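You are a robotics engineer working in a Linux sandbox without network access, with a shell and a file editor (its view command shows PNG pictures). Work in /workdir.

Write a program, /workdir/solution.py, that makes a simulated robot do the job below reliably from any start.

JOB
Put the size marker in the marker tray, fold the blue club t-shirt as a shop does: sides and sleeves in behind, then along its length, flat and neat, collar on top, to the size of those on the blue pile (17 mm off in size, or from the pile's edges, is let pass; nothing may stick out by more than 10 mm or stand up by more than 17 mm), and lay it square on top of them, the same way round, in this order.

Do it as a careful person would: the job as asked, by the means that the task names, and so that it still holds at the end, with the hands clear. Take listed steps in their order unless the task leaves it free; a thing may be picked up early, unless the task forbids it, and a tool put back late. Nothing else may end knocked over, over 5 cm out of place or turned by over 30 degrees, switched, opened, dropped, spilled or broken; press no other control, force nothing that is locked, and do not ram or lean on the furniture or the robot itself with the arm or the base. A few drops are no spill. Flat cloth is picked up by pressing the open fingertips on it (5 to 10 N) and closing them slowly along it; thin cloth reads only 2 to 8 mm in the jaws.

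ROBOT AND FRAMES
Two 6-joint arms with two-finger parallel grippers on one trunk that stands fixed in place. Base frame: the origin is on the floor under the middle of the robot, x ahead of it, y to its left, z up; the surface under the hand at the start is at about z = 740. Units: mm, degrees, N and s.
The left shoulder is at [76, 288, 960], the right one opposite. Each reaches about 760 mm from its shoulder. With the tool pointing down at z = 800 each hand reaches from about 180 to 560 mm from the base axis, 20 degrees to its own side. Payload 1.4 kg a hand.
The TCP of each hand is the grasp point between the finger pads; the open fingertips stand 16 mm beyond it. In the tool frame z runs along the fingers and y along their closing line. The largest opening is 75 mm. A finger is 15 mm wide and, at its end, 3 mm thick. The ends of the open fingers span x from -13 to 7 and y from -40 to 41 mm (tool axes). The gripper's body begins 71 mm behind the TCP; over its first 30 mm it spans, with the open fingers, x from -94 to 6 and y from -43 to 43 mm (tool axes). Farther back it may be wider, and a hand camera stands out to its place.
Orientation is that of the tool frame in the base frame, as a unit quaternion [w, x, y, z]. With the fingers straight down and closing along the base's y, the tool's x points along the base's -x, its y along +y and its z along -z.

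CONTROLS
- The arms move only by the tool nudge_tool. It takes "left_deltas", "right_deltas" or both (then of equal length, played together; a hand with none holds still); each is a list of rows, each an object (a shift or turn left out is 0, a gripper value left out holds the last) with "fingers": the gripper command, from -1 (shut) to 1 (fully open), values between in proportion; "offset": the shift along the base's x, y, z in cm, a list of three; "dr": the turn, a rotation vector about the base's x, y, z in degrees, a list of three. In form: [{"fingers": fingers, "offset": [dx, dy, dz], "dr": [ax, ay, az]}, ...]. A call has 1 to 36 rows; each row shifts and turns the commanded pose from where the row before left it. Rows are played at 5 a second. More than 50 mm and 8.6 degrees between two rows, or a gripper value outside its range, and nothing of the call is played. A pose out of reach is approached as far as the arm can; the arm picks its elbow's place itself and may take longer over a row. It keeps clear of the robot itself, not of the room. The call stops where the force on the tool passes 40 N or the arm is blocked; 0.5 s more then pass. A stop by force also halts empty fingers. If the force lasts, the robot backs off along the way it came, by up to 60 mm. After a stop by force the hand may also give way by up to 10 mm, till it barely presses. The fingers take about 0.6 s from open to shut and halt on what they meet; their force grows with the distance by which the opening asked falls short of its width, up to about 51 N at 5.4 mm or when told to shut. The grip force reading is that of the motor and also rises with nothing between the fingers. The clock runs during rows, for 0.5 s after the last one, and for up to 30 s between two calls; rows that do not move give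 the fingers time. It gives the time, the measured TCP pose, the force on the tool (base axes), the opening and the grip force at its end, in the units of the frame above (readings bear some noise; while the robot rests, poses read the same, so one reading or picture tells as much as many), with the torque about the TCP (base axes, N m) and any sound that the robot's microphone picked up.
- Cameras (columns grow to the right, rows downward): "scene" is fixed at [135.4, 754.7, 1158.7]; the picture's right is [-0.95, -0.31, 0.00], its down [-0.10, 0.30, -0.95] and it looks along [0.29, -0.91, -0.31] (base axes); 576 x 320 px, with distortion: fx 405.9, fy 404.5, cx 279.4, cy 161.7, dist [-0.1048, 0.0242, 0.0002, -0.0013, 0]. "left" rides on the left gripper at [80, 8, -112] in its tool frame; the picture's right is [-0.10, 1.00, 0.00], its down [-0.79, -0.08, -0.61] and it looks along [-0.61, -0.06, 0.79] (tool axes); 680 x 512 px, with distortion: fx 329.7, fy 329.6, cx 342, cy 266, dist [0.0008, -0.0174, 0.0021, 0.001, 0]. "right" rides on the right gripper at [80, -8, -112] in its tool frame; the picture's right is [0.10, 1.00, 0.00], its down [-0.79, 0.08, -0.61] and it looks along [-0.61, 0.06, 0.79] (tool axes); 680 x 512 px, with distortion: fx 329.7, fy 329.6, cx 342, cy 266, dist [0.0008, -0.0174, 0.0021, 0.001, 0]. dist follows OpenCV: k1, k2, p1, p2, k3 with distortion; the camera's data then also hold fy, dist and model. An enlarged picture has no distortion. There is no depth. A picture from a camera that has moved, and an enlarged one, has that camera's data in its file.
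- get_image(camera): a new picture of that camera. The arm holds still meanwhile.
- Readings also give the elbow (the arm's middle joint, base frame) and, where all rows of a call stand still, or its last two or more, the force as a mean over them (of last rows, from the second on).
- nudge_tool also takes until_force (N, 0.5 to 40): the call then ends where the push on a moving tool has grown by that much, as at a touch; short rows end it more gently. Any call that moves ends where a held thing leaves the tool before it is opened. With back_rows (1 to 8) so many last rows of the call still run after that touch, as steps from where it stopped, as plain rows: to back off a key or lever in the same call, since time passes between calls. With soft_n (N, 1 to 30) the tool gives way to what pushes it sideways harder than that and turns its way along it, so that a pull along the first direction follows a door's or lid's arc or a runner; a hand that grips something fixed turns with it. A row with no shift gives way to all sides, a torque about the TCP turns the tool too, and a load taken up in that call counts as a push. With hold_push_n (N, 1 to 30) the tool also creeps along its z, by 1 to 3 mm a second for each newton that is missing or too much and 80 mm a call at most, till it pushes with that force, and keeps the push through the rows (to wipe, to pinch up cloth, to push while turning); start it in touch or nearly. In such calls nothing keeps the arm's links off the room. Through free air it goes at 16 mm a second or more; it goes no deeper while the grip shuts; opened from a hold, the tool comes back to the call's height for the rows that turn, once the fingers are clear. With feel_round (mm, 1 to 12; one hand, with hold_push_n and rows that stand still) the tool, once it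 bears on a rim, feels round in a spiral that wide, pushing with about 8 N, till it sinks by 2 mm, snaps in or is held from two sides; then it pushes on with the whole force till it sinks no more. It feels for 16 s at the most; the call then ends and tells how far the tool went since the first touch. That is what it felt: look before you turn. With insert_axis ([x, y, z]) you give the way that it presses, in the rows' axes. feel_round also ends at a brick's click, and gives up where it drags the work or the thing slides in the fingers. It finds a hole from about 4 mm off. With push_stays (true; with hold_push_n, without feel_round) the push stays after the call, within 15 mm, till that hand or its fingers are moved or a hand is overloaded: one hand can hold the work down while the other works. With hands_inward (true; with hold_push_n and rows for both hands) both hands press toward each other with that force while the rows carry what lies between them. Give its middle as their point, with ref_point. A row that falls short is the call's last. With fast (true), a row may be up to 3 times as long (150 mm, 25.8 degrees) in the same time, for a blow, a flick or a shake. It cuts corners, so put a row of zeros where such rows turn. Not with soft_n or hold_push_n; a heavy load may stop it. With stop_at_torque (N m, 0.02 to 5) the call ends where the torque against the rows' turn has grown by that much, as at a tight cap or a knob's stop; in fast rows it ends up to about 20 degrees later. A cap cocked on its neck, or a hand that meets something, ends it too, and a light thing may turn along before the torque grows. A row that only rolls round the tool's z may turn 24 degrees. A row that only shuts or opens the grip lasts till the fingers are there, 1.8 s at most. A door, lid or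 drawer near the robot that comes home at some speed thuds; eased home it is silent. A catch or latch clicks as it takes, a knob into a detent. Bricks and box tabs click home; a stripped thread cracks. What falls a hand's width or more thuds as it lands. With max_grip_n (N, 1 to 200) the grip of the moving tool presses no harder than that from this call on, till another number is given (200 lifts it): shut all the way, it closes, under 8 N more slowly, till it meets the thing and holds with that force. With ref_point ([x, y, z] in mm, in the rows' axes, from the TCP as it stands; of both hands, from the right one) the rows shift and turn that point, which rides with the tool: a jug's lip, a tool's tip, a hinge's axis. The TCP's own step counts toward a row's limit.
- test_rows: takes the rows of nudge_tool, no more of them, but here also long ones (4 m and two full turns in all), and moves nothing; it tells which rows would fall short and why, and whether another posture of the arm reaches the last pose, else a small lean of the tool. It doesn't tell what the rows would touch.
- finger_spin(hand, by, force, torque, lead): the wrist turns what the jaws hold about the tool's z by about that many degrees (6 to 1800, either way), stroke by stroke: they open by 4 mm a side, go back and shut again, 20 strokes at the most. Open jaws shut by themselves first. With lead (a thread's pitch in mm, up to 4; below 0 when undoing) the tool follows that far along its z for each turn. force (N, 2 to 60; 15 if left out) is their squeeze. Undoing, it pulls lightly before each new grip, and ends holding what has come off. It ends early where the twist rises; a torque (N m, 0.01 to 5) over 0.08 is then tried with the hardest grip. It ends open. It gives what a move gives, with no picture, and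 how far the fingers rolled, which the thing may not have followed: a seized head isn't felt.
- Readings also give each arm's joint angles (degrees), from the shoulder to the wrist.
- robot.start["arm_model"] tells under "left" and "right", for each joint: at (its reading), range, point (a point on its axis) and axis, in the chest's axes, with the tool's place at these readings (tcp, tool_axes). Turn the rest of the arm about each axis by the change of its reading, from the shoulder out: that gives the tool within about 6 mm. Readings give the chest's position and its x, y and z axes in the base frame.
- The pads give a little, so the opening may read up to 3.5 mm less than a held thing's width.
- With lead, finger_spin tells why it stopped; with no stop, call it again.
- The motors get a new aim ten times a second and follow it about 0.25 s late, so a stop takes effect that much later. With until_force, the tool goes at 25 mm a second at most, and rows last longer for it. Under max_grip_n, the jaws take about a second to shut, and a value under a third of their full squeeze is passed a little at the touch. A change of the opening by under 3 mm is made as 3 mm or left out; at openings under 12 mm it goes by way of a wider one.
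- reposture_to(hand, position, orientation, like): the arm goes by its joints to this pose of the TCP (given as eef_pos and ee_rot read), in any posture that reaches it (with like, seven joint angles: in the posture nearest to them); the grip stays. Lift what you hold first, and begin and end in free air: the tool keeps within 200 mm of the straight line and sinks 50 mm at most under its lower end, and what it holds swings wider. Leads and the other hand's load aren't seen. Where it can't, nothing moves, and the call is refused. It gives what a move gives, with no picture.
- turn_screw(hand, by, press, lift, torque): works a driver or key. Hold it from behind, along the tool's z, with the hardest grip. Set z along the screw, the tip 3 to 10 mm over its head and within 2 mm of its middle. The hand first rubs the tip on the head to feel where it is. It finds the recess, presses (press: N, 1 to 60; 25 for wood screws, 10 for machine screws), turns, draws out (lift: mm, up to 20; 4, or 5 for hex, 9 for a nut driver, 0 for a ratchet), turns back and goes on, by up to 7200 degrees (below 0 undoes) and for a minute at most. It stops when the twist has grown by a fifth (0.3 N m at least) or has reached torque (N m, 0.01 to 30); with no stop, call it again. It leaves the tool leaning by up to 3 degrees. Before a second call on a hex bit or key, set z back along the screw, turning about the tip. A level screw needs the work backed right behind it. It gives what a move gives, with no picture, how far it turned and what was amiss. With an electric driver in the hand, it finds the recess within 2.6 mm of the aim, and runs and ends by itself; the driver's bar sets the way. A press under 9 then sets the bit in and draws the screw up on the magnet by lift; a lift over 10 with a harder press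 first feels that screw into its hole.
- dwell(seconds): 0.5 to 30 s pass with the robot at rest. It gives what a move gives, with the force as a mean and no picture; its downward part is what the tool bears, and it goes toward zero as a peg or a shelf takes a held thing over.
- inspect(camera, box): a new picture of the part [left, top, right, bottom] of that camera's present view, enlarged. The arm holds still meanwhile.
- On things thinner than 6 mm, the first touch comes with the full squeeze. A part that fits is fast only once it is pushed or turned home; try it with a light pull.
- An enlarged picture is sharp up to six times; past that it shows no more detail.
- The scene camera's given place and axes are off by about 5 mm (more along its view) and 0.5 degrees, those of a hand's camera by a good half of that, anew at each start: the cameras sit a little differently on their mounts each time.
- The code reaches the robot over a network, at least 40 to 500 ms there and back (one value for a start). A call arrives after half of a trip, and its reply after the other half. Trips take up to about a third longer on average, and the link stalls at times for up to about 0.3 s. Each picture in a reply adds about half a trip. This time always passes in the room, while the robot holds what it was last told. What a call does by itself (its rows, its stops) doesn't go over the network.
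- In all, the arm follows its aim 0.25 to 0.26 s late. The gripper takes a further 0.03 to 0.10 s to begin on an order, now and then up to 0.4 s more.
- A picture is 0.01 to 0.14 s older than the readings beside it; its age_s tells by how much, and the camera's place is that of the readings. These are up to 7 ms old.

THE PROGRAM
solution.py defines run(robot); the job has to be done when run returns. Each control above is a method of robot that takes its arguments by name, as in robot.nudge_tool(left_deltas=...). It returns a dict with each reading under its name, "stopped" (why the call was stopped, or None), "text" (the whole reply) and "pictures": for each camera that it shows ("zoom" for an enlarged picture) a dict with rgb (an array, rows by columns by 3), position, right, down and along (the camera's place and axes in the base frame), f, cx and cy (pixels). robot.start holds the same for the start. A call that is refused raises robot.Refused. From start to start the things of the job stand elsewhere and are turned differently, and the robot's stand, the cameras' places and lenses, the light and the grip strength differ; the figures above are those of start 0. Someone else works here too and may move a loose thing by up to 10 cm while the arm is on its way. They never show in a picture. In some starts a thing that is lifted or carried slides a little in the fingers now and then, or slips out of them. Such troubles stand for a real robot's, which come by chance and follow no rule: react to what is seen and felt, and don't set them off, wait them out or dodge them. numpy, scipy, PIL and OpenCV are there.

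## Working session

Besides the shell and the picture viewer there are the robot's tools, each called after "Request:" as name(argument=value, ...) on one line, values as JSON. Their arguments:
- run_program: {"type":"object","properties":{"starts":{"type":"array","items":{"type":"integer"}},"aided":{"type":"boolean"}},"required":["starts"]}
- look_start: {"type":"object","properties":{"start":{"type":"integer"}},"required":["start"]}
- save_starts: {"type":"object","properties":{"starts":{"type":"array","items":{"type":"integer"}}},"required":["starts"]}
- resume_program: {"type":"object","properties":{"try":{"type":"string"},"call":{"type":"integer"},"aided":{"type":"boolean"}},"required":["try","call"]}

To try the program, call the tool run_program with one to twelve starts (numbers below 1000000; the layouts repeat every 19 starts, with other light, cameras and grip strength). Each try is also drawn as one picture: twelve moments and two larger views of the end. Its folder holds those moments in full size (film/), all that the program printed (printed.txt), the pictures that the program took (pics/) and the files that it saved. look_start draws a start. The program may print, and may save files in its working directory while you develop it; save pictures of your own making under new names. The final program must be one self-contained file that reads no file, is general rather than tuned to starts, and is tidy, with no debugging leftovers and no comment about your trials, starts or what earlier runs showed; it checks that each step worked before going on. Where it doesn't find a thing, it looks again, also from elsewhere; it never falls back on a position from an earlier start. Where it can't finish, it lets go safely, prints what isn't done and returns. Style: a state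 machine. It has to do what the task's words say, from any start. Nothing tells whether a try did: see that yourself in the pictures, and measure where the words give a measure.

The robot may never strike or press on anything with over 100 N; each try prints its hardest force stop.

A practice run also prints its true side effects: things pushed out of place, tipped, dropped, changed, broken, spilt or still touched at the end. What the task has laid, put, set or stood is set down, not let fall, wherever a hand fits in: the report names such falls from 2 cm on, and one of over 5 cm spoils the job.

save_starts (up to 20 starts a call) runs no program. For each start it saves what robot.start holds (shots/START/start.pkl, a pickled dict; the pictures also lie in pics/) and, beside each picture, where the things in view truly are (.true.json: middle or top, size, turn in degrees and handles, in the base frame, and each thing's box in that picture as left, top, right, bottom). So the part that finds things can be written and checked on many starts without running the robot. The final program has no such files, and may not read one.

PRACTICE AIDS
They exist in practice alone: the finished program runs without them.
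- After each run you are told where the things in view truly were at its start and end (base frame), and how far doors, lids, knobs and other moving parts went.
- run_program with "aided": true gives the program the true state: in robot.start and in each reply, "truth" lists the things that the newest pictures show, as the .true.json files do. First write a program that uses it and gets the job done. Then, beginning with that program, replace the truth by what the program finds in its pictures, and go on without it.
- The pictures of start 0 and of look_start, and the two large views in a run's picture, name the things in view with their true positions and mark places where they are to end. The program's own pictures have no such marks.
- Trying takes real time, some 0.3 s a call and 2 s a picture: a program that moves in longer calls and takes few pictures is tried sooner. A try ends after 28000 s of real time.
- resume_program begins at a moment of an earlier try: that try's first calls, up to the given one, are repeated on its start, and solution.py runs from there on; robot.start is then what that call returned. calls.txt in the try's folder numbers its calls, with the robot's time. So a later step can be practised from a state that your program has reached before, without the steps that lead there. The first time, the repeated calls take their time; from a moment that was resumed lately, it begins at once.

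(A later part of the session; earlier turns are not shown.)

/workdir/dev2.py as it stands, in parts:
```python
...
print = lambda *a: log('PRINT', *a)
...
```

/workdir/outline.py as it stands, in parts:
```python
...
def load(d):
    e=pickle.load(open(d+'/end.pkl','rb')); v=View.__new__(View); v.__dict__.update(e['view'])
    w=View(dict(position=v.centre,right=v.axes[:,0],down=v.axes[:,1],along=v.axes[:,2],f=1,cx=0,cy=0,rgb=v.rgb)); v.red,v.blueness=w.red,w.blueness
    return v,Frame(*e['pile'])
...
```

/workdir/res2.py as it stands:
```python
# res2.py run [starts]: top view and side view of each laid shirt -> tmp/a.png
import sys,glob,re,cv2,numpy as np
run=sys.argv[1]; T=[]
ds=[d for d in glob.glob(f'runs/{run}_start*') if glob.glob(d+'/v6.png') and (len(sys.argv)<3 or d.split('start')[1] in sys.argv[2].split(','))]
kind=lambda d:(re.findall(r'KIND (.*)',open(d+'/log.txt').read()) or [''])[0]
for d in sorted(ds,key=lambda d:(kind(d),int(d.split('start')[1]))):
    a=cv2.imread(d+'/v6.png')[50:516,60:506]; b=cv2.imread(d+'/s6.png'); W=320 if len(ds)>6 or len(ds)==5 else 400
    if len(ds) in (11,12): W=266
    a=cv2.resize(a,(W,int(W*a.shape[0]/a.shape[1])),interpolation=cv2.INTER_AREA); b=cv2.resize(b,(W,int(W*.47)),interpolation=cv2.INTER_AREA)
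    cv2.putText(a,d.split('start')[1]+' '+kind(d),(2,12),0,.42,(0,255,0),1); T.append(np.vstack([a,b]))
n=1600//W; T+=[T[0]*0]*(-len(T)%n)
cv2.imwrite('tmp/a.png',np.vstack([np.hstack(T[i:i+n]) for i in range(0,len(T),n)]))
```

```bash
cd /workdir; python3 sm.py 038 | cut -c1-230; for d in runs/038_start*; do echo -n "${d#*start} "; grep -E "^TIPS (laid|pat|end)" $d/log.txt | sed -E 's/TIPS ([^ ]+) .*top ([0-9.]+) mid ([0-9.]+).*/\1:\2/' | tr '\n' ' '; grep OVERHANG $d/log.txt; done; grep -n -A40 "lay_on_pile/travel" runs/038_start165/log.txt | tail -42 | cut -c1-200; python3 res2.py 038
```

```text
157 PAT=0 side 3.1 3.0 3.1 2.9 strip 89/91/-88/77 t[33 -42 53 -67]  764.0 mid 70>[-16 58] w7.6 -52>[-18 -52] w7.2 x1 
      own [79 54 76 -39 38 52 55 17] neck [106 -18] top 837.0 mid 815.0 corners [102 -96 99 79 -101 85 -114 -80]  home [16 73]
158 PAT=0 side 3.2 3.0 2.8 3.1 strip 89/90/-90/93 t[27 -45 55 -66]  760.0 mid 69>[-14 56] w6.0 -67>[-18 -69] w6.7 x0 
      own [75 81 52 -30 39 41 53 22] neck [113 -10] top 838.0 mid 815.0 corners [97 88 -110 86 -113 -97 104 -100]  home [3 91]
160 PAT=0 side 5.0 5.3 2.6 3.3 strip 92/84/-86/93 t[11 -49 53 -67]  760.0 mid 62>[-18 46] w6.9 -68>[-16 -70] w7.9 x0 
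      own [79 44 68 -45 45 14 60 -6] neck [98 -12] top 846.0 mid 815.0 corners [87 108 -115 83 -106 -88 84 -108]  home [-10 231]
      ##  ! right hand out of reach approached as far as the arm can: row 9 (row 9: joint 6 at its end (1 is at the shoulder); short by 7.0 mm and 0.0 deg
166 PAT=0 side 3.1 5.0 2.9 3.1 strip 88/84/-91/84 t[30 -27 49 -77]  765.0 mid 64>[-15 50] w6.7 -58>[-20 -60] w6.8 x1 
      own [67 55 70 -17 29 57 47 36] neck [95 -10] top 839.0 mid 816.0 corners [86 89 -115 77 -118 -73 94 -89]  home [-9 122]
152 PAT=1 side 4.9 5.5 2.9 5.5 strip 90/87/-88/93 t[18 -45 50 -71]  762.0 mid 66>[-19 52] w6.7 -68>[-17 -68] w7.2 x0 
      own [76 47 64 -29 36 38 64 -23] neck [106 -26] top 837.0 mid 814.0 corners [88 102 -115 78 -119 -93 90 -108]  home [-12 61]
162 PAT=1 side 3.0 3.0 3.0 3.0 strip 89/88/-89/90 t[23 -40 59 -70]  765.0 mid 67>[-15 54] w7.6 -65>[-18 -64] w6.5 x0 
      own [79 51 62 -48 48 48 50 24] neck [105 3] top 837.0 mid 816.0 corners [90 100 -118 84 -109 -87 92 -101]  home [-9 50]
164 PAT=1 side 3.1 3.1 3.1 2.5 strip 90/86/-90/89 t[16 -51 58 -73]  766.0 mid 66>[-12 54] w7.4 -63>[-18 -63] w7.8 x0 
      own [85 53 72 -28 28 50 36 13] neck [92 -3] top 835.0 mid 815.0 corners [75 98 -121 81 -121 -83 89 -89]  home [-6 55]
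165 PAT=1 side 3.2 3.0 5.1 3.4 strip 87/90/-89/85 t[30 -31 53 -69]  762.0 mid 70>[-14 56] w8.5 -59>[-22 -60] w5.0 x0 
      own [-5 65 20 -49 -43 -38 -78 35] neck [-61 -78] top 947.0 mid 842.0 corners [20 -72 -28 103 -139 41 -137 -121]  home [5 3]
      ##  ! right hand out of reach approached as far as the arm can: row 1 (row 1: the arm would meet the robot's body; short by 23.0 mm and 0.0 degrees)
      ## HOOK withdraw on 55)) 60); rig.lower(on 1); rig.press({'right': [STILL]*3} 7); rig.move([raised(rig.poses(['right']) 55)] step=15)
      ## PRINT The shirt doesn't lie neatly on the pile.
      ## PRINT Not done: fold the shirt; lay it on the pile
153 PAT=2 side 3.3 3.1 3.1 3.3 strip 90/97/-88/80 t[42 -25 56 -53]  763.0 mid 76>[-15 63] w7.0 -55>[-18 -56] w7.0 x0 
      own [71 51 71 -17 28 60 38 11] neck [105 -15] top 837.0 mid 815.0 corners [103 -95 92 94 -113 81 -113 -91]  home [-9 29]
154 PAT=2 side 3.1 3.1 3.1 3.6 strip 89/88/-88/92 t[21 -41 54 -71]  767.0 mid 68>[-11 54] w7.7 -67>[-17 -67] w6.7 x0 
      own [79 65 72 -29 32 56 45 20] neck [108 -5] top 837.0 mid 815.0 corners [110 -81 101 83 -113 83 -102 -90]  home [5 54]
168 PAT=2 side 2.8 3.1 3.1 3.1 strip 90/90/-87/84 t[19 -37 56 -65]  762.0 mid 68>[-14 54] w7.0 -60>[-14 -58] w6.6 x1 
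      own [69 29 68 -36 42 67 51 7] neck [109 -3] top 836.0 mid 815.0 corners [107 -88 91 103 -115 82 -112 -85]  home [-4 23]
177 PAT=2 side 2.8 2.8 3.1 2.5 strip 90/86/-88/87 t[17 -46 58 -71]  763.0 mid 65>[-15 53] w8.1 -62>[-18 -63] w7.8 x0 
      own [69 25 67 -46 34 63 58 -24] neck [108 -3] top 836.0 mid 815.0 corners [92 103 -116 90 -117 -83 102 -89]  home [6 100]
152 laid:838.0 pat-25:837.0 pat-95:837.0 end:837.0 OVERHANG 15 0.64
153 laid:837.0 pat-95:837.0 pat10:837.0 end:837.0 OVERHANG 9 0.59
154 laid:839.0 pat-95:837.0 pat10:837.0 end:837.0 OVERHANG 5 0.63
157 laid:837.0 end:837.0 OVERHANG 4 0.63
158 laid:838.0 end:838.0 OVERHANG 13 0.55
160 laid:846.0 end:846.0 OVERHANG 15 0.67
162 laid:838.0 pat-25:838.0 pat-95:837.0 end:837.0 OVERHANG 8 0.65
164 laid:836.0 pat-25:836.0 pat-95:835.0 end:835.0 OVERHANG 7 0.7
165 laid:840.0 pat-25:877.0 end:947.0 OVERHANG 48 0.22
166 laid:839.0 end:839.0 OVERHANG 1 0.66
168 laid:836.0 pat-95:836.0 pat10:836.0 end:836.0 OVERHANG 8 0.61
177 laid:836.0 pat-95:836.0 pat10:836.0 end:836.0 OVERHANG 7 0.59
113:143 [lay_on_pile/travel] t=273.6 rt=3  | l [449, 98, 821] F[0, 1, 1] w63.7 | r [457, -36, 823] F[0, 0, 0] w64.0
114-144 [lay_on_pile/pinch_up/lower] t=274.6 rt=1  | l [451, 97, 773] F[0, 0, 1] w63.7 | r [459, -31, 774] F[-1, -1, 1] w64.0
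115-145 [lay_on_pile/pinch_up/lower] t=275.8 rt=6  | l [455, 94, 748] F[0, 1, 6] w63.7 | r [459, -31, 745] F[-4, -2, 6] w64.0
116-  lowered [ 2.1 -4.1 -1.9] [ 0.5  0.9 -5.5]
117-146 [lay_on_pile/pinch/press] t=280.0 rt=36 STOP stopped in row 15 (right hand): the held thing left the tool; the comm | l [458, 85, 749] F[0, 2, 5] w17.4 | r [458, -32, 745] F[-2, -2, 3] w15.8
118-147 [lay_on_pile/pinch/set_fingers] t=285.8 rt=70  | l [459, 84, 750] F[-2, -1, 2] w8.5 | r [458, -32, 746] F[0, 0, 3] w5.0
119-PINCH ([-20, 70], [-14, 56], 8.5) ([-22, -59], [-22, -60], 5.0)
120-148 [lay_on_pile/carry] t=289.9 rt=37  | l [469, 92, 1018] F[0, -1, -1] w8.3 | r [472, -35, 1021] F[4, 3, 0] w5.0
121-TIPS hang own [-22, 25, -7, -36, 15, 46, -36, 6] neck [24, -26] top 1049.0 mid 938.0 corners [44, -98, 31, 65, -46, 61, -55, -46]
122-150 [lay_on_pile/carry] t=293.6 rt=38  | l [423, -185, 1030] F[-3, 1, -2] w8.3 | r [432, -315, 1025] F[2, 0, 1] w4.8
123-TIPS hang own [-24, 37, -7, -35, 11, 56, -37, 15] neck [17, -14] top 1055.0 mid 947.0 corners [56, -81, 36, 73, -40, 78, -49, -57]
124-152 [lay_on_pile/carry] t=298.7 rt=53  | l [243, -197, 884] F[0, 1, 1] w8.3 | r [244, -320, 883] F[1, -1, 2] w4.8
125-153 [lay_on_pile/carry] t=301.1 rt=30  | l [209, -195, 821] F[-1, 3, 2] w8.3 | r [209, -323, 821] F[-1, 1, 0] w4.8
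126-154 [lay_on_pile/release/set_fingers] t=302.3 rt=13  | l [204, -194, 821] F[0, 0, 2] w26.2 | r [207, -324, 821] F[0, -1, 1] w25.8
127-155 [withdraw] t=306.6 rt=28  | l [196, -191, 910] F[0, -1, -1] w26.2 | r [204, -330, 913] F[0, 1, -2] w25.8
128-TIPS laid own [84, 49, 84, -48, 26, 64, 55, 15] neck [104, -16] top 840.0 mid 816.0 corners [98, -96, 94, 93, -113, 79, -110, -85]
129-157 [park/travel] t=311.1 rt=3  | l [186, 302, 929] F[-2, 0, -1] w75.0
130-158 [travel] t=314.9 rt=3  | r [270, -255, 888] F[-1, -2, -1] w59.8
131-159 [lower] t=315.8 rt=0  | r [267, -257, 859] F[0, 0, 0] w59.8
132-160 [lower] t=316.9 rt=2  | r [272, -256, 832] F[0, 1, 1] w59.8
133-  lowered [ 1.2  0.2 -0.4]
134-161 [press] t=319.5 rt=21  | r [274, -257, 815] F[0, -1, 2] w59.8
135-162 [] t=320.9 rt=17  | r [277, -256, 867] F[0, 0, -3] w59.7
136-TIPS pat-25 own [83, 50, 83, -48, 23, 65, 55, 15] neck [89, -16] top 877.0 mid 823.0 corners [89, -95, 87, 93, -104, 78, -105, -84]
137-164 [travel] t=322.6 rt=17  | r [201, -260, 889] F[2, -1, 0] w59.7
138-165 [lower] t=323.5 rt=9  | r [194, -262, 881] F[0, -2, 1] w59.7
139-     ! right hand out of reach, approached as far as the arm can: row 1 (row 1: the arm would meet the robot's body; short by 23.0 mm and 0.0 degrees)
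140-HOOK withdraw on, 55)), 60); rig.lower(on, 1); rig.press({'right': [STILL]*3}, 7); rig.move([raised(rig.poses(['right']), 55)], step=15)
141-                                               ~~~~~~~~~^^^^^^^
142-  File "solution.py", line 1309, in g
143-    r = f(self, *a, **k)
144-  File "solution.py", line 697, in lower
145-    raise Trouble("a hand didn't get where it should")
146-<run_path>.Trouble: a hand didn't get where it should
147-
148-166 [check_laid/park/travel] t=324.5 rt=16  | l [186, 300, 931] F[1, 0, -1] w75.0
149-167 [check_laid/look_down/look_from] t=327.8 rt=51  | r [224, -258, 1019] F[0, 1, 0] w74.7
150-PRINT The shirt doesn't lie neatly on the pile.
151-OVERHANG 48 0.22
152-170 [park/travel] t=331.4 rt=14  | r [185, -300, 931] F[0, 0, 1] w74.7
153-171 [look_from] t=336.2 rt=42  | l [289, -35, 848] F[0, 1, 0] w75.0
```

View /workdir/tmp/a.png

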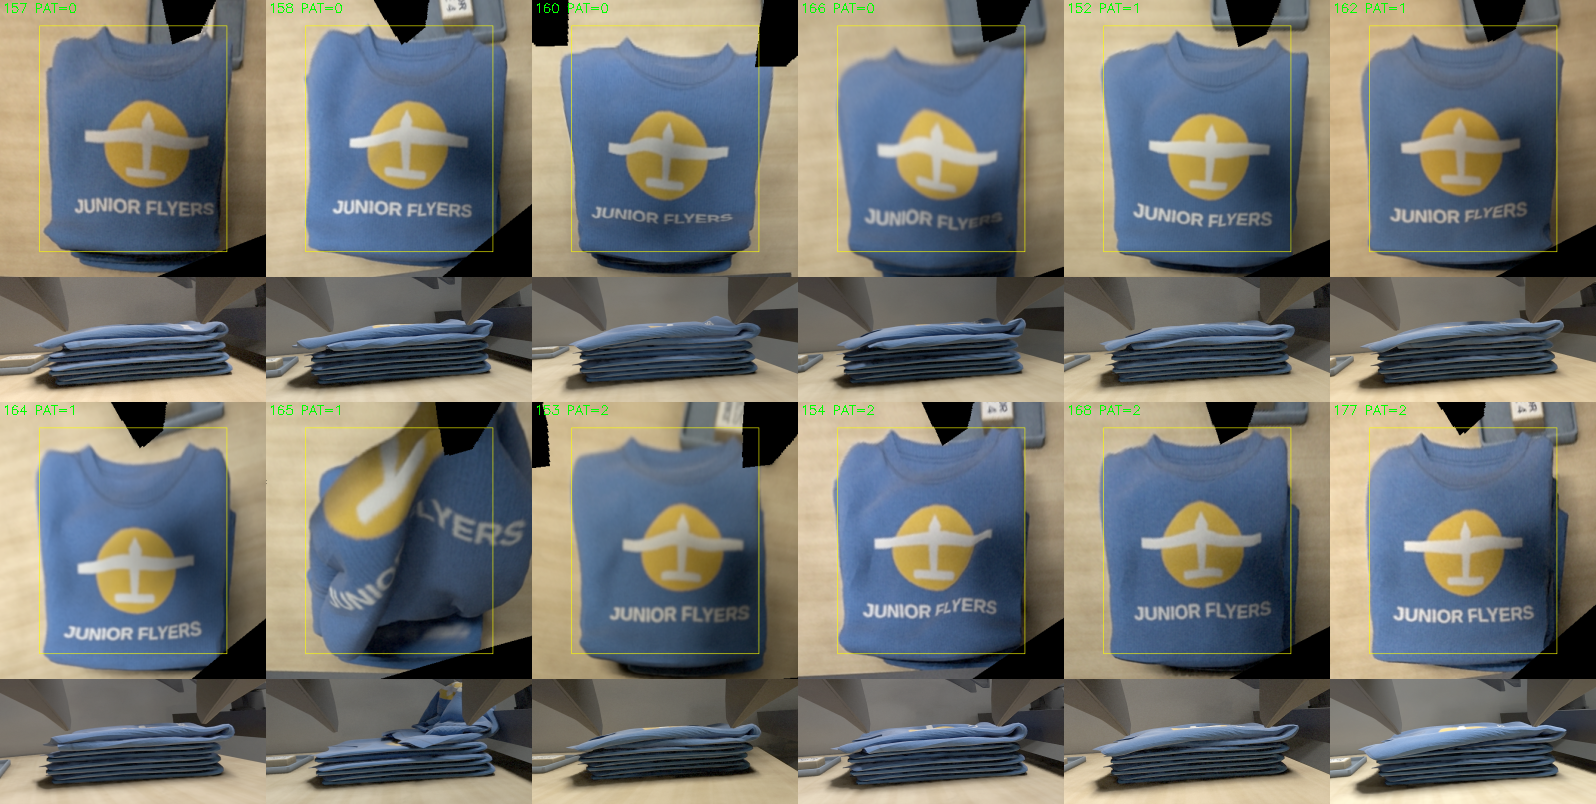

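```bash
cd /workdir; python3 outline.py 037; python3 outline.py 038; for n in 160 152 162 158 157 166; do grep -E "^(FOUND [2-9]|PINCH|  hover)" runs/038_start$n/log.txt | cut -c1-120 | sed "s/^/$n /"; done
```

```text
PITCH=0.0               137 strip 176 L  90  93  99 103  91 R  85  88  90  94  95 W 174 181 189 198 186 far 108
PITCH=0.0               141 strip 180 L  86  88  92 100  99 R  94  95  96  99  99 W 180 182 188 199 197 far 118
PITCH=0.0               145 strip 178 L  97  95  98 101 102 R 107 110 114 106  96 W 204 204 212 207 198 far 118
PITCH=0.0               150 strip 176 L  84  83  85  84  83 R  90  94  94  97 100 W 174 178 179 181 183 far 106
PITCH=35.0              134 strip 179 L  85  88  96 100 102 R  92  99 102 103   . W 177 187 198 203   . far 114
PITCH=35.0              135 strip 175 L  82  88  88  93  93 R  91  92  94  93  94 W 174 179 182 185 187 far 128
PITCH=35.0              136 strip 174 L  84  84  85  89  89 R  88  93  97 101 104 W 172 177 182 190 192 far 111
PITCH=35.0              138 strip 171 L  87  83  88  92  92 R  89  88  90  93  96 W 176 170 179 185 188 far 120
PITCH=35.0              143 strip 172 L  84  91  97 103  94 R  91  92  95  92  91 W 175 183 192 195 185 far 118
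PITCH=35.0              147 strip 174 L  89  92  97 104  96 R  90  93  96  93  94 W 179 185 193 197 190 far 114
PITCH=35.0              159 strip 169 L  89  89  89  89  89 R  89  93  96  93  87 W 178 181 185 182 177 far 131
PAT=0                   157 strip 168 L  87  83  86  89  84 R  87  89  92  97  99 W 174 172 178 186 184 far 126
PAT=0                   158 strip 182 L  94  92  92  93  90 R 102 101 105 107 108 W 196 193 196 200 198 far 126
PAT=0                   160 strip 176 L  88  92  96 104 106 R  87  91  99 107 109 W 175 183 195 211 215 far 114
PAT=0                   166 strip 169 L  83  87  93  95  87 R  86  89  91  93  96 W 170 175 184 189 183 far 107
PAT=1                   152 strip 180 L  84  85  89  95  94 R  97 101 106 110 112 W 181 185 195 204 206 far 120
PAT=1                   162 strip 178 L  94  96  99 104  97 R  87  92  93  98  99 W 182 188 193 202 196 far 116
PAT=1                   164 strip 176 L  89  90  94  98  95 R  95  97 101  97  94 W 184 187 195 195 190 far 109
PAT=1                   165 strip 175 L  85  91  91   .   . R  84 124 137 137 133 W 169 214 228   .   . far 82
PAT=2                   153 strip 177 L  86  85  90  95  92 R 103 101 100  96  95 W 188 187 190 191 187 far 120
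PAT=2                   154 strip 180 L  92  90  95 100  93 R  91  92  96  95  94 W 183 183 191 195 186 far 132
PAT=2                   168 strip 174 L  87  89  94  99  97 R  98 100 102  95  91 W 185 189 196 194 188 far 120
PAT=2                   177 strip 174 L  92  95  97  98  92 R  95  98 103  95  90 W 188 193 200 194 182 far 118
160 FOUND 2 [455.  -71.7  87.5] [] off [ 5.  -5.4  2.5]
160   hover [-1.5 -0.2] [1.8 3.7]
160 PINCH ([186, 89], [186, 84], 5.0) ([-210, 93], [-211, 90], 5.3)
160 FOUND 3 [371.6 -67.5  85.6] [89.5 83.9] off [-4.4  0.7 -1.9]
160   hover [2.8 0.7] [4.9 3.2]
160 PINCH ([187, -79], [189, -82], 2.6) ([-210, -88], [-212, -92], 3.3)
160 FOUND 4 [368.4 -65.4  85.9] [ 89.   87.8 -89.6  92.2] off [-13.1   2.9   0.3]
160 FOUND 5 [475.8 -88.6   1.8] [ 91.7  83.6 -86.4  92.9] off [ 5.8 -2.3 -4.2]
160 PINCH ([-24, 62], [-18, 46], 6.9) ([-18, -68], [-16, -70], 7.9)
152 FOUND 2 [453.1 107.   88.3] [] off [ 1.  -1.9  3.3]
152   hover [ 1.  -2.1] [4.2 3.8]
152 PINCH ([184, 86], [188, 82], 4.9) ([-210, 91], [-211, 89], 5.5)
152 FOUND 3 [378.1 114.9  90.4] [88.5 86.3] off [2.1 5.6 2.2]
152   hover [ 6.3 -0. ] [3.2 2. ]
152 PINCH ([186, -82], [189, -88], 2.9) ([-212, -87], [-213, -90], 5.5)
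152 FOUND 4 [374.8 114.4  89.4] [ 88.6  84.9 -89.6  99.8] off [-13.3  -0.5  -1.1]
152 FOUND 5 [475.4  26.5   1.3] [ 90.1  86.8 -88.2  93.2] off [ 5.4  6.5 -4.7]
152 PINCH ([-22, 66], [-19, 52], 6.7) ([-20, -68], [-17, -68], 7.2)
162 FOUND 2 [450.9  97.3  87.7] [] off [0.9 0.2 2.7]
162   hover [-0.8  1.2] [2.7 3.8]
162 PINCH ([187, 88], [187, 81], 3.0) ([-210, 92], [-211, 90], 3.0)
162 FOUND 3 [375.4 103.6  89. ] [89.1 86.8] off [-0.6  3.3  1.3]
162   hover [3.9 1.1] [2.8 4.8]
162 PINCH ([187, -79], [189, -84], 3.0) ([-209, -86], [-211, -90], 3.0)
162 FOUND 4 [375.2 105.5  88.2] [ 88.8  88.6 -89.6  94.8] off [-10.2   2.   -0.8]
162 FOUND 5 [474.3  26.2   2.4] [ 89.2  87.7 -89.2  90.4] off [ 4.3  6.2 -3.6]
162 PINCH ([-21, 67], [-15, 54], 7.6) ([-21, -65], [-18, -64], 6.5)
158 FOUND 2 [450.1  96.6  88.5] [] off [ 0.1 -1.3  3.5]
158   hover [2.7 2.1] [3.4 3. ]
158 PINCH ([188, 84], [190, 78], 3.2) ([-211, 92], [-211, 88], 3.0)
158 FOUND 3 [377.2 104.6  89.6] [89.1 86.8] off [1.2 6.1 1.1]
158   hover [6.  0.9] [3.7 3. ]
158 PINCH ([187, -81], [190, -87], 2.8) ([-211, -87], [-213, -91], 3.1)
158 FOUND 4 [376.8 105.3  90.3] [ 88.6  88.2 -90.3  97.2] off [-10.4   0.7   0.7]
158 FOUND 5 [473.7  22.6   0.9] [ 89.1  89.7 -89.5  92.8] off [ 3.7  2.6 -5.1]
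158 PINCH ([-21, 69], [-14, 56], 6.0) ([-21, -67], [-18, -69], 6.7)
157 FOUND 2 [449.   85.6  89.5] [] off [-1.  -0.6  4.5]
157   hover [-0.8  1.1] [2.3 2.6]
157 PINCH ([187, 88], [189, 82], 3.1) ([-211, 93], [-213, 90], 3.0)
157 FOUND 3 [377.5  90.9  90.9] [88.8 87.7] off [1.5 4.6 1.4]
157   hover [2.6 0.9] [1.6 0.2]
157 PINCH ([187, -77], [189, -78], 3.1) ([-214, -84], [-215, -85], 2.9)
157 FOUND 4 [386.2  93.   92.2] [ 87.   90.7 -90.4  78.5] off [-1.3  1.9  1.3]
157 FOUND 5 [471.6  28.1   1. ] [ 89.2  90.7 -87.5  77.3] off [ 1.6  8.1 -5. ]
157 PINCH ([-22, 70], [-16, 58], 7.6) ([-20, -52], [-18, -52], 7.2)
166 FOUND 2 [499.4  39.8  88.6] [] off [-0.7 -0.2  3.6]
166   hover [2.9 1.1] [5.9 5.1]
166 PINCH ([187, 84], [189, 80], 3.1) ([-209, 89], [-210, 82], 5.0)
166 FOUND 3 [377.6  46.2  89.1] [90.6 78.7] off [1.4 3.3 0.5]
166   hover [6.5 0.4] [9.  4.6]
166 PINCH ([187, -83], [188, -87], 2.9) ([-209, -93], [-211, -97], 3.1)
166 FOUND 4 [385.5  45.3  91.3] [ 89.   85.2 -90.7  88.4] off [-2.1 -0.8  2.2]
166 FOUND 5 [490.4  18.4   4.4] [ 88.2  84.5 -90.8  84.4] off [10.2 -1.6 -1.6]
166 PINCH ([-20, 64], [-15, 50], 6.7) ([-22, -58], [-20, -60], 6.8)
```

```bash
cd /workdir && python3 - <<'E'
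import cv2,numpy as np
T=[]
for n in (160,152,162,158,157,166,164,153):
    a=cv2.imread(f'runs/038_start{n}/v4.png'); a=cv2.resize(a,(400,int(400*a.shape[0]/a.shape[1])),interpolation=cv2.INTER_AREA); cv2.putText(a,str(n),(2,14),0,.5,(0,255,0),1); T.append(a)
cv2.imwrite('tmp/a.png',np.vstack([np.hstack(T[:4]),np.hstack(T[4:])]))
E
```

```text
(no output)
```

View /workdir/tmp/a.png

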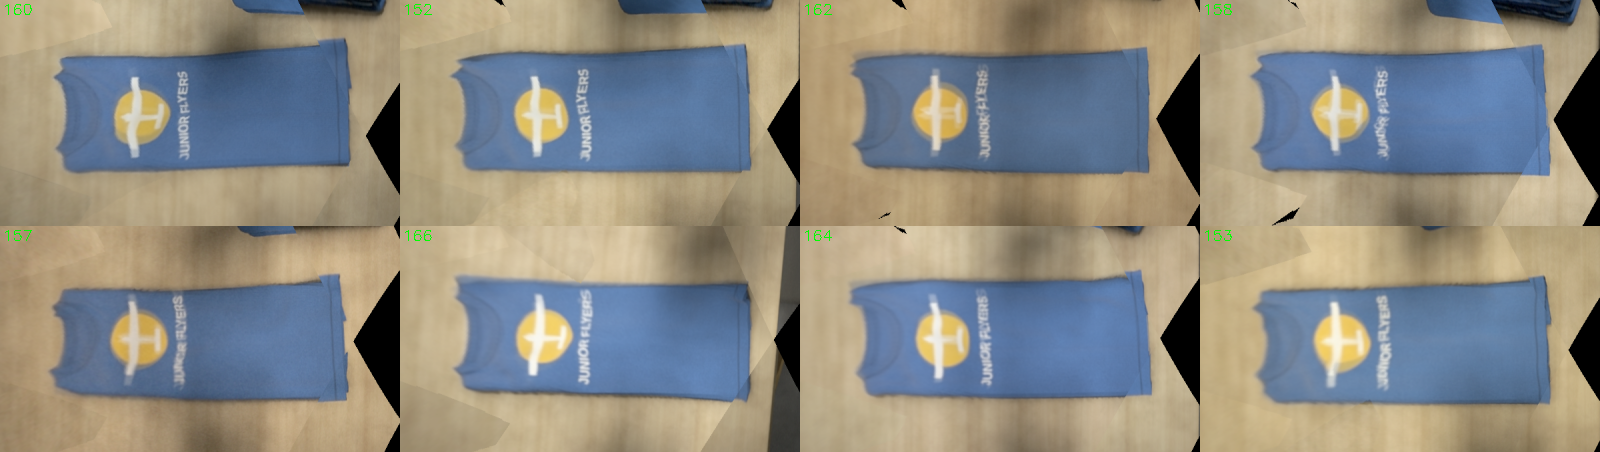

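```bash
cd /workdir && grep -n -A22 "FOUND 5" runs/038_start160/log.txt | cut -c1-210; grep -n -B2 -A1 "out of reach" runs/038_start160/log.txt runs/037_start141/log.txt| cut -c1-250; grep -A14 "FOUND 5" runs/038_start152/log.txt | cut -c1-210; for d in runs/037_start* runs/038_start*; do echo -n "${d#*start} "; grep "TIPS hang" $d/log.txt | tail -1 | cut -c10-; done
```

```text
105:FOUND 5 [475.8 -88.6   1.8] [ 91.7  83.6 -86.4  92.9] off [ 5.8 -2.3 -4.2]
106-TIPS m2 own [-225, 11, -226, -49, 110, 53, 110, -67] neck [202, 2] top 760.0
107-136 [lay_on_pile/travel] t=269.8 rt=4  | l [445, -24, 821] F[0, -1, 1] w63.7 | r [456, -162, 822] F[-1, 1, 0] w64.0
108-137 [lay_on_pile/pinch_up/lower] t=271.0 rt=1  | l [452, -31, 774] F[0, 0, 1] w63.7 | r [465, -154, 772] F[0, -2, 1] w64.0
109-138 [lay_on_pile/pinch_up/lower] t=272.2 rt=5  | l [451, -32, 748] F[0, 1, 7] w63.7 | r [459, -156, 745] F[0, -1, 4] w64.0
110-  lowered [ 1.5 -4.6 -2.2] [-0.7  1.4 -5.3]
111-139 [lay_on_pile/pinch/press] t=282.6 rt=102  | l [456, -43, 747] F[-1, 1, 9] w6.9 | r [462, -159, 743] F[1, 1, 11] w7.9
112-PINCH ([-24, 62], [-18, 46], 6.9) ([-18, -68], [-16, -70], 7.9)
113-140 [lay_on_pile/carry] t=287.0 rt=46  | l [461, -25, 1009] F[-1, -3, -2] w6.9 | r [474, -159, 1017] F[-2, 2, -3] w7.9
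114-TIPS hang own [-13, 12, -32, -43, 20, -4, -20, -22] neck [10, -34] top 1045.0 mid 933.0 corners [52, -94, 33, 69, -18, 80, -54, -89]
115-142 [lay_on_pile/carry] t=290.9 rt=33  | l [445, -277, 1032] F[-4, 5, -3] w6.9 | r [441, -407, 1028] F[-2, 3, -3] w7.6
116-TIPS hang own [5, 15, -27, -31, 26, 6, -22, -14] neck [17, -20] top 1058.0 mid 950.0 corners [57, -83, 28, 83, -17, 80, -49, -79]
117-144 [lay_on_pile/carry] t=296.1 rt=53  | l [259, -269, 876] F[1, -3, -1] w6.6 | r [251, -394, 882] F[2, 0, 0] w7.6
118-145 [lay_on_pile/carry] t=298.0 rt=21  | l [225, -267, 827] F[0, 4, 1] w6.6 | r [211, -393, 821] F[1, -1, 0] w7.6
119-146 [lay_on_pile/release/set_fingers] t=299.2 rt=13  | l [222, -266, 824] F[-1, 2, 1] w25.7 | r [212, -395, 821] F[2, -2, 0] w25.7
120-147 [withdraw] t=301.1 rt=13  | l [216, -264, 911] F[0, 1, -1] w25.7 | r [207, -403, 913] F[1, 0, -2] w25.7
121-TIPS laid own [78, 41, 67, -48, 45, 12, 60, -8] neck [97, -15] top 846.0 mid 815.0 corners [88, 105, -115, 82, -107, -89, 82, -111]
122-149 [check_laid/park/travel] t=305.9 rt=3  | l [185, 146, 931] F[2, -1, 0] w74.6
123-150 [check_laid/look_down/look_from] t=310.8 rt=4  | r [201, -319, 1020] F[0, 1, -1] w74.6
124-OVERHANG 15 0.67
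125-153 [park/travel] t=314.2 rt=1  | r [185, -300, 932] F[0, -1, 1] w74.6
126-154 [look_from] t=318.8 rt=4  | l [320, -115, 849] F[-1, 2, 1] w74.6
127-158 [park/travel] t=324.7 rt=4  | l [183, 142, 928] F[0, -1, 0] w74.6
runs/038_start160/log.txt-133-164 [return_pile] t=339.5 rt=80  | r [310, -405, 747] F[-2, 2, 1] w74.6
runs/038_start160/log.txt-134-165 [return_pile] t=341.9 rt=28  | r [308, -453, 748] F[-2, 2, 0] w74.6
runs/038_start160/log.txt:135:     ! right hand out of reach, approached as far as the arm can: row 9 (row 9: joint 6 at its end (1 is at the shoulder); short by 7.0 mm and 0.0 degrees)
runs/038_start160/log.txt-136-166 [return_pile] t=344.3 rt=10  | r [310, -437, 880] F[0, -1, -2] w74.6
--
runs/037_start141/log.txt-136-167 [return_pile] t=340.6 rt=84  | r [313, -408, 746] F[-2, 2, 2] w75.0
runs/037_start141/log.txt-137-168 [return_pile] t=342.9 rt=27  | r [311, -452, 748] F[-2, 2, 1] w75.0
runs/037_start141/log.txt:138:     ! right hand out of reach, approached as far as the arm can: row 8 (row 8: joint 6 at its end (1 is at the shoulder); short by 4.0 mm and 0.0 degrees)
runs/037_start141/log.txt-139-169 [return_pile] t=345.2 rt=8  | r [312, -435, 877] F[-1, 0, -1] w75.0
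FOUND 5 [475.4  26.5   1.3] [ 90.1  86.8 -88.2  93.2] off [ 5.4  6.5 -4.7]
TIPS m2 own [-225, 18, -223, -45, 117, 50, 109, -71] neck [205, -4] top 762.0
136 [lay_on_pile/travel] t=283.6 rt=5  | l [448, 92, 820] F[-1, 0, 1] w63.5 | r [454, -47, 824] F[0, 0, 1] w64.1
137 [lay_on_pile/pinch_up/lower] t=284.8 rt=1  | l [457, 90, 775] F[0, -1, 2] w63.5 | r [462, -39, 773] F[-1, -1, 1] w64.1
138 [lay_on_pile/pinch_up/lower] t=286.1 rt=8  | l [452, 88, 748] F[-2, 3, 6] w63.5 | r [457, -42, 745] F[2, 1, 10] w64.1
  lowered [ 0.2 -4.  -2.4] [ 0.1 -0.2 -4.9]
139 [lay_on_pile/pinch/press] t=297.1 rt=133  | l [455, 78, 746] F[0, 2, 11] w6.7 | r [460, -42, 745] F[3, 1, 12] w7.2
PINCH ([-22, 66], [-19, 52], 6.7) ([-20, -68], [-17, -68], 7.2)
140 [lay_on_pile/carry] t=301.4 rt=42  | l [463, 95, 1010] F[2, -2, 0] w6.7 | r [469, -41, 1016] F[4, 4, 1] w7.0
TIPS hang own [-7, 24, -34, -23, 11, 35, -16, -26] neck [50, -35] top 1044.0 mid 930.0 corners [49, 60, -14, 84, -68, -41, 30, -89]
142 [lay_on_pile/carry] t=304.7 rt=24  | l [460, -151, 1030] F[-4, 1, -1] w6.7 | r [463, -286, 1027] F[2, 1, 0] w7.0
TIPS hang own [-14, 37, -31, -27, 6, 43, -18, -23] neck [27, -22] top 1055.0 mid 945.0 corners [46, -88, 48, 77, -34, 83, -35, -71]
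144 [lay_on_pile/carry] t=309.8 rt=43  | l [271, -160, 881] F[1, 0, 0] w6.7 | r [269, -291, 879] F[1, -1, 0] w7.0
145 [lay_on_pile/carry] t=311.7 rt=20  | l [236, -154, 822] F[-1, 2, 0] w6.4 | r [232, -288, 822] F[2, 0, 1] w7.0
146 [lay_on_pile/release/set_fingers] t=312.9 rt=16  | l [234, -153, 820] F[0, 0, 1] w25.5 | r [233, -289, 821] F[0, 0, 0] w26.1
134  own [-21, 59, 0, -22, -3, 53, 8, -28] neck [14, -4] top 1050.0 mid 941.0 corners [44, -76, 30, 85, -56, 97, -28, -73]
135  own [-35, 27, -4, -21, 7, 56, -22, -4] neck [20, -21] top 1056.0 mid 949.0 corners [63, -81, 34, 74, -65, 25, -5, -89]
136  own [-12, 36, -13, -48, 7, 47, -26, -5] neck [20, -25] top 1052.0 mid 946.0 corners [60, -91, 28, 70, -48, 69, -45, -64]
137  own [-9, 45, 11, -31, 11, 47, -28, 14] neck [29, -15] top 1055.0 mid 950.0 corners [53, -83, 36, 75, -40, 82, -33, -70]
138  own [-28, 20, -9, -13, 5, 49, -8, -2] neck [43, -23] top 1058.0 mid 951.0 corners [63, -90, 19, 73, -41, 59, -10, -86]
139  own [-10, 33, 9, -44, 19, 40, -26, 6] neck [47, -18] top 1050.0 mid 944.0 corners [27, 73, -26, 90, -28, -68, 57, -81]
141  own [-8, 34, -4, -28, 7, 46, -33, -6] neck [15, -21] top 1058.0 mid 948.0 corners [63, -81, 37, 79, -35, 60, -9, -91]
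143  own [-18, 23, -29, -22, 5, 49, -22, -19] neck [16, -29] top 1048.0 mid 941.0 corners [83, -65, 23, 75, -42, 64, 1, -87]
145  own [-16, 26, 3, -30, 11, 51, -33, 18] neck [27, -21] top 1056.0 mid 947.0 corners [49, 60, -39, 66, -1, -90, 69, -85]
147  own [-20, 18, 1, -31, 5, 49, -21, -20] neck [17, -30] top 1054.0 mid 945.0 corners [73, -82, 43, 59, -42, 66, -34, -70]
150  own [-35, 34, 2, -28, 13, 47, -26, 17] neck [41, -24] top 1055.0 mid 948.0 corners [51, -91, 28, 62, -41, 76, -31, -59]
159  own [-24, 11, -8, -18, 7, 64, -30, -1] neck [23, 3] top 1057.0 mid 950.0 corners [57, 65, -41, 57, -51, -49, 42, -64]
152  own [-14, 37, -31, -27, 6, 43, -18, -23] neck [27, -22] top 1055.0 mid 945.0 corners [46, -88, 48, 77, -34, 83, -35, -71]
153  own [-17, 35, -1, -21, 3, 43, -29, 5] neck [33, -31] top 1054.0 mid 947.0 corners [80, -86, -4, 87, -47, 63, 0, -88]
154  own [-18, 37, 8, -23, 3, 50, -39, 20] neck [27, -20] top 1055.0 mid 946.0 corners [70, -85, 24, 74, -43, 68, -20, -80]
157  own [-16, 45, 2, -29, 6, 47, -30, 12] neck [28, -11] top 1051.0 mid 945.0 corners [53, -80, 46, 66, -43, 79, -38, -66]
158  own [-8, 58, -2, -26, 10, 44, -25, 16] neck [32, -14] top 1054.0 mid 950.0 corners [80, -75, 26, 75, -51, 81, 3, -97]
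160  own [5, 15, -27, -31, 26, 6, -22, -14] neck [17, -20] top 1058.0 mid 950.0 corners [57, -83, 28, 83, -17, 80, -49, -79]
162  own [-12, 24, 1, -40, 7, 45, -28, 8] neck [20, -9] top 1054.0 mid 946.0 corners [39, 77, -27, 79, -37, -79, 73, -77]
164  own [-5, 40, 6, -21, 14, 54, -22, 11] neck [29, 3] top 1050.0 mid 945.0 corners [62, 68, -25, 79, -3, -83, 63, -75]
165  own [-24, 37, -7, -35, 11, 56, -37, 15] neck [17, -14] top 1055.0 mid 947.0 corners [56, -81, 36, 73, -40, 78, -49, -57]
166  own [-15, 39, -2, -18, 14, 50, -25, 12] neck [17, -19] top 1054.0 mid 946.0 corners [66, -61, 43, 67, -37, 82, -30, -61]
168  own [-24, 16, -8, -21, 11, 53, -36, 4] neck [14, -14] top 1054.0 mid 946.0 corners [69, -71, 49, 69, -58, 31, -36, -60]
177  own [-18, 18, -8, -37, 5, 63, 9, -23] neck [22, -2] top 1054.0 mid 947.0 corners [44, 81, -37, 73, -41, -60, 52, -70]
```

```bash
cd /workdir && ls runs/038_start152/pics | head -8; ls runs/038_start152/pics | wc -l; ls runs/038_start152/pics | tail -12; ls runs/038_start152/film; head -c 700 runs/038_start152/pics/$(ls runs/038_start152/pics | grep right.json | tail -1); echo; head -5 runs/038_start152/calls.txt | cut -c1-250; cat t27.py | head -20; python3 - <<'E'
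import pickle,numpy as np
from scipy.spatial.transform import Rotation as R
for i in (0,3,7):
    s=pickle.load(open(f'/workdir/shots/{i}/start.pkl','rb'))
    for h in ('left','right'):
        w,x,y,z=s[h+'_ee_rot']; A=R.from_quat([x,y,z,w]).as_matrix(); p=s['pictures'][h]
        print(i,h,np.round(A.T@(np.array(p['position'])-s[h+'_eef_pos']),1),np.round(A.T@np.array(p['along']),3),np.round(A.T@np.array(p['right']),3))
E
```

```text
000_left.json
000_left.png
000_right.json
000_right.png
000_scene.json
000_scene.png
001_left.json
001_left.png
106
204_zoom.json
204_zoom.png
207_scene.json
207_scene.png
208_scene.json
208_scene.png
217_right.json
217_right.png
219_scene.json
219_scene.png
220_scene.json
220_scene.png
00_0s.png
01_18s.png
02_45s.png
03_72s.png
04_96s.png
05_129s.png
06_175s.png
07_228s.png
08_286s.png
09_315s.png
10_357s.png
11_379s.png
{"position": [149.1, -302.2, 1113.6], "right": [-0.1733, 0.9848, 0.014], "down": [0.601, 0.0945, 0.7937], "along": [0.7802, 0.146, -0.6081], "f": 329.7, "cx": 342.0, "cy": 266.0, "fy": 329.6, "dist": [0.0008, -0.0174, 0.0021, 0.001, 0], "model": "radial", "age_s": 0.098}
1 0.1 s get_image
2 0.3 s get_image
3 0.5 s get_image
4 3.0 s nudge_tool
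5 6.1 s nudge_tool
import glob, json, re, sys
exec(open('main.py').read())
from PIL import Image
np.set_printoptions(precision=2, suppress=True, linewidth=200)
def pic(f):
    d=json.load(open(f[:-4]+'.json')); d['rgb']=np.array(Image.open(f).convert('RGB')); return d
def marker_views():
    for run in sorted(glob.glob('runs/03[23]_start*')):
        m=re.search(r'SEEK size marker \[([^\]]*)\]',open(run+'/log.txt').read())
        if not m: continue
        M=np.array(m.group(1).split(),float); n=0
        for f in sorted(glob.glob(run+'/pics/*_right.png'))[8:]:
            d=json.load(open(f[:-4]+'.json'))
            if d['position'][2]<975 and d['along'][2]>-.7 and np.hypot(*(np.array(d['position'][:2])-M[:2]))<160 and abs(d['along'][1])>.7:
                yield run,f,M; n+=1
                if n==1: break
if __name__=='__main__':
    tiles=[]
    for run,f,M in marker_views():
        v=View(pic(f)); z=822
0 left [  79.6    7.  -112.9] [-0.611 -0.06   0.79 ] [-0.096  0.995  0.001]
0 right [  80.4   -7.4 -111.6] [-0.611  0.06   0.789] [ 0.098  0.995 -0.   ]
3 left [  79.     7.8 -112.8] [-0.61  -0.06   0.791] [-0.098  0.995  0.   ]
3 right [  80.1   -7.9 -111.9] [-0.609  0.059  0.791] [0.097 0.995 0.   ]
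7 left [  79.7    7.1 -112.7] [-0.608 -0.06   0.791] [-0.1    0.995 -0.002]
7 right [  80.3   -7.9 -111.8] [-0.608  0.063  0.792] [ 0.098  0.995 -0.004]
```

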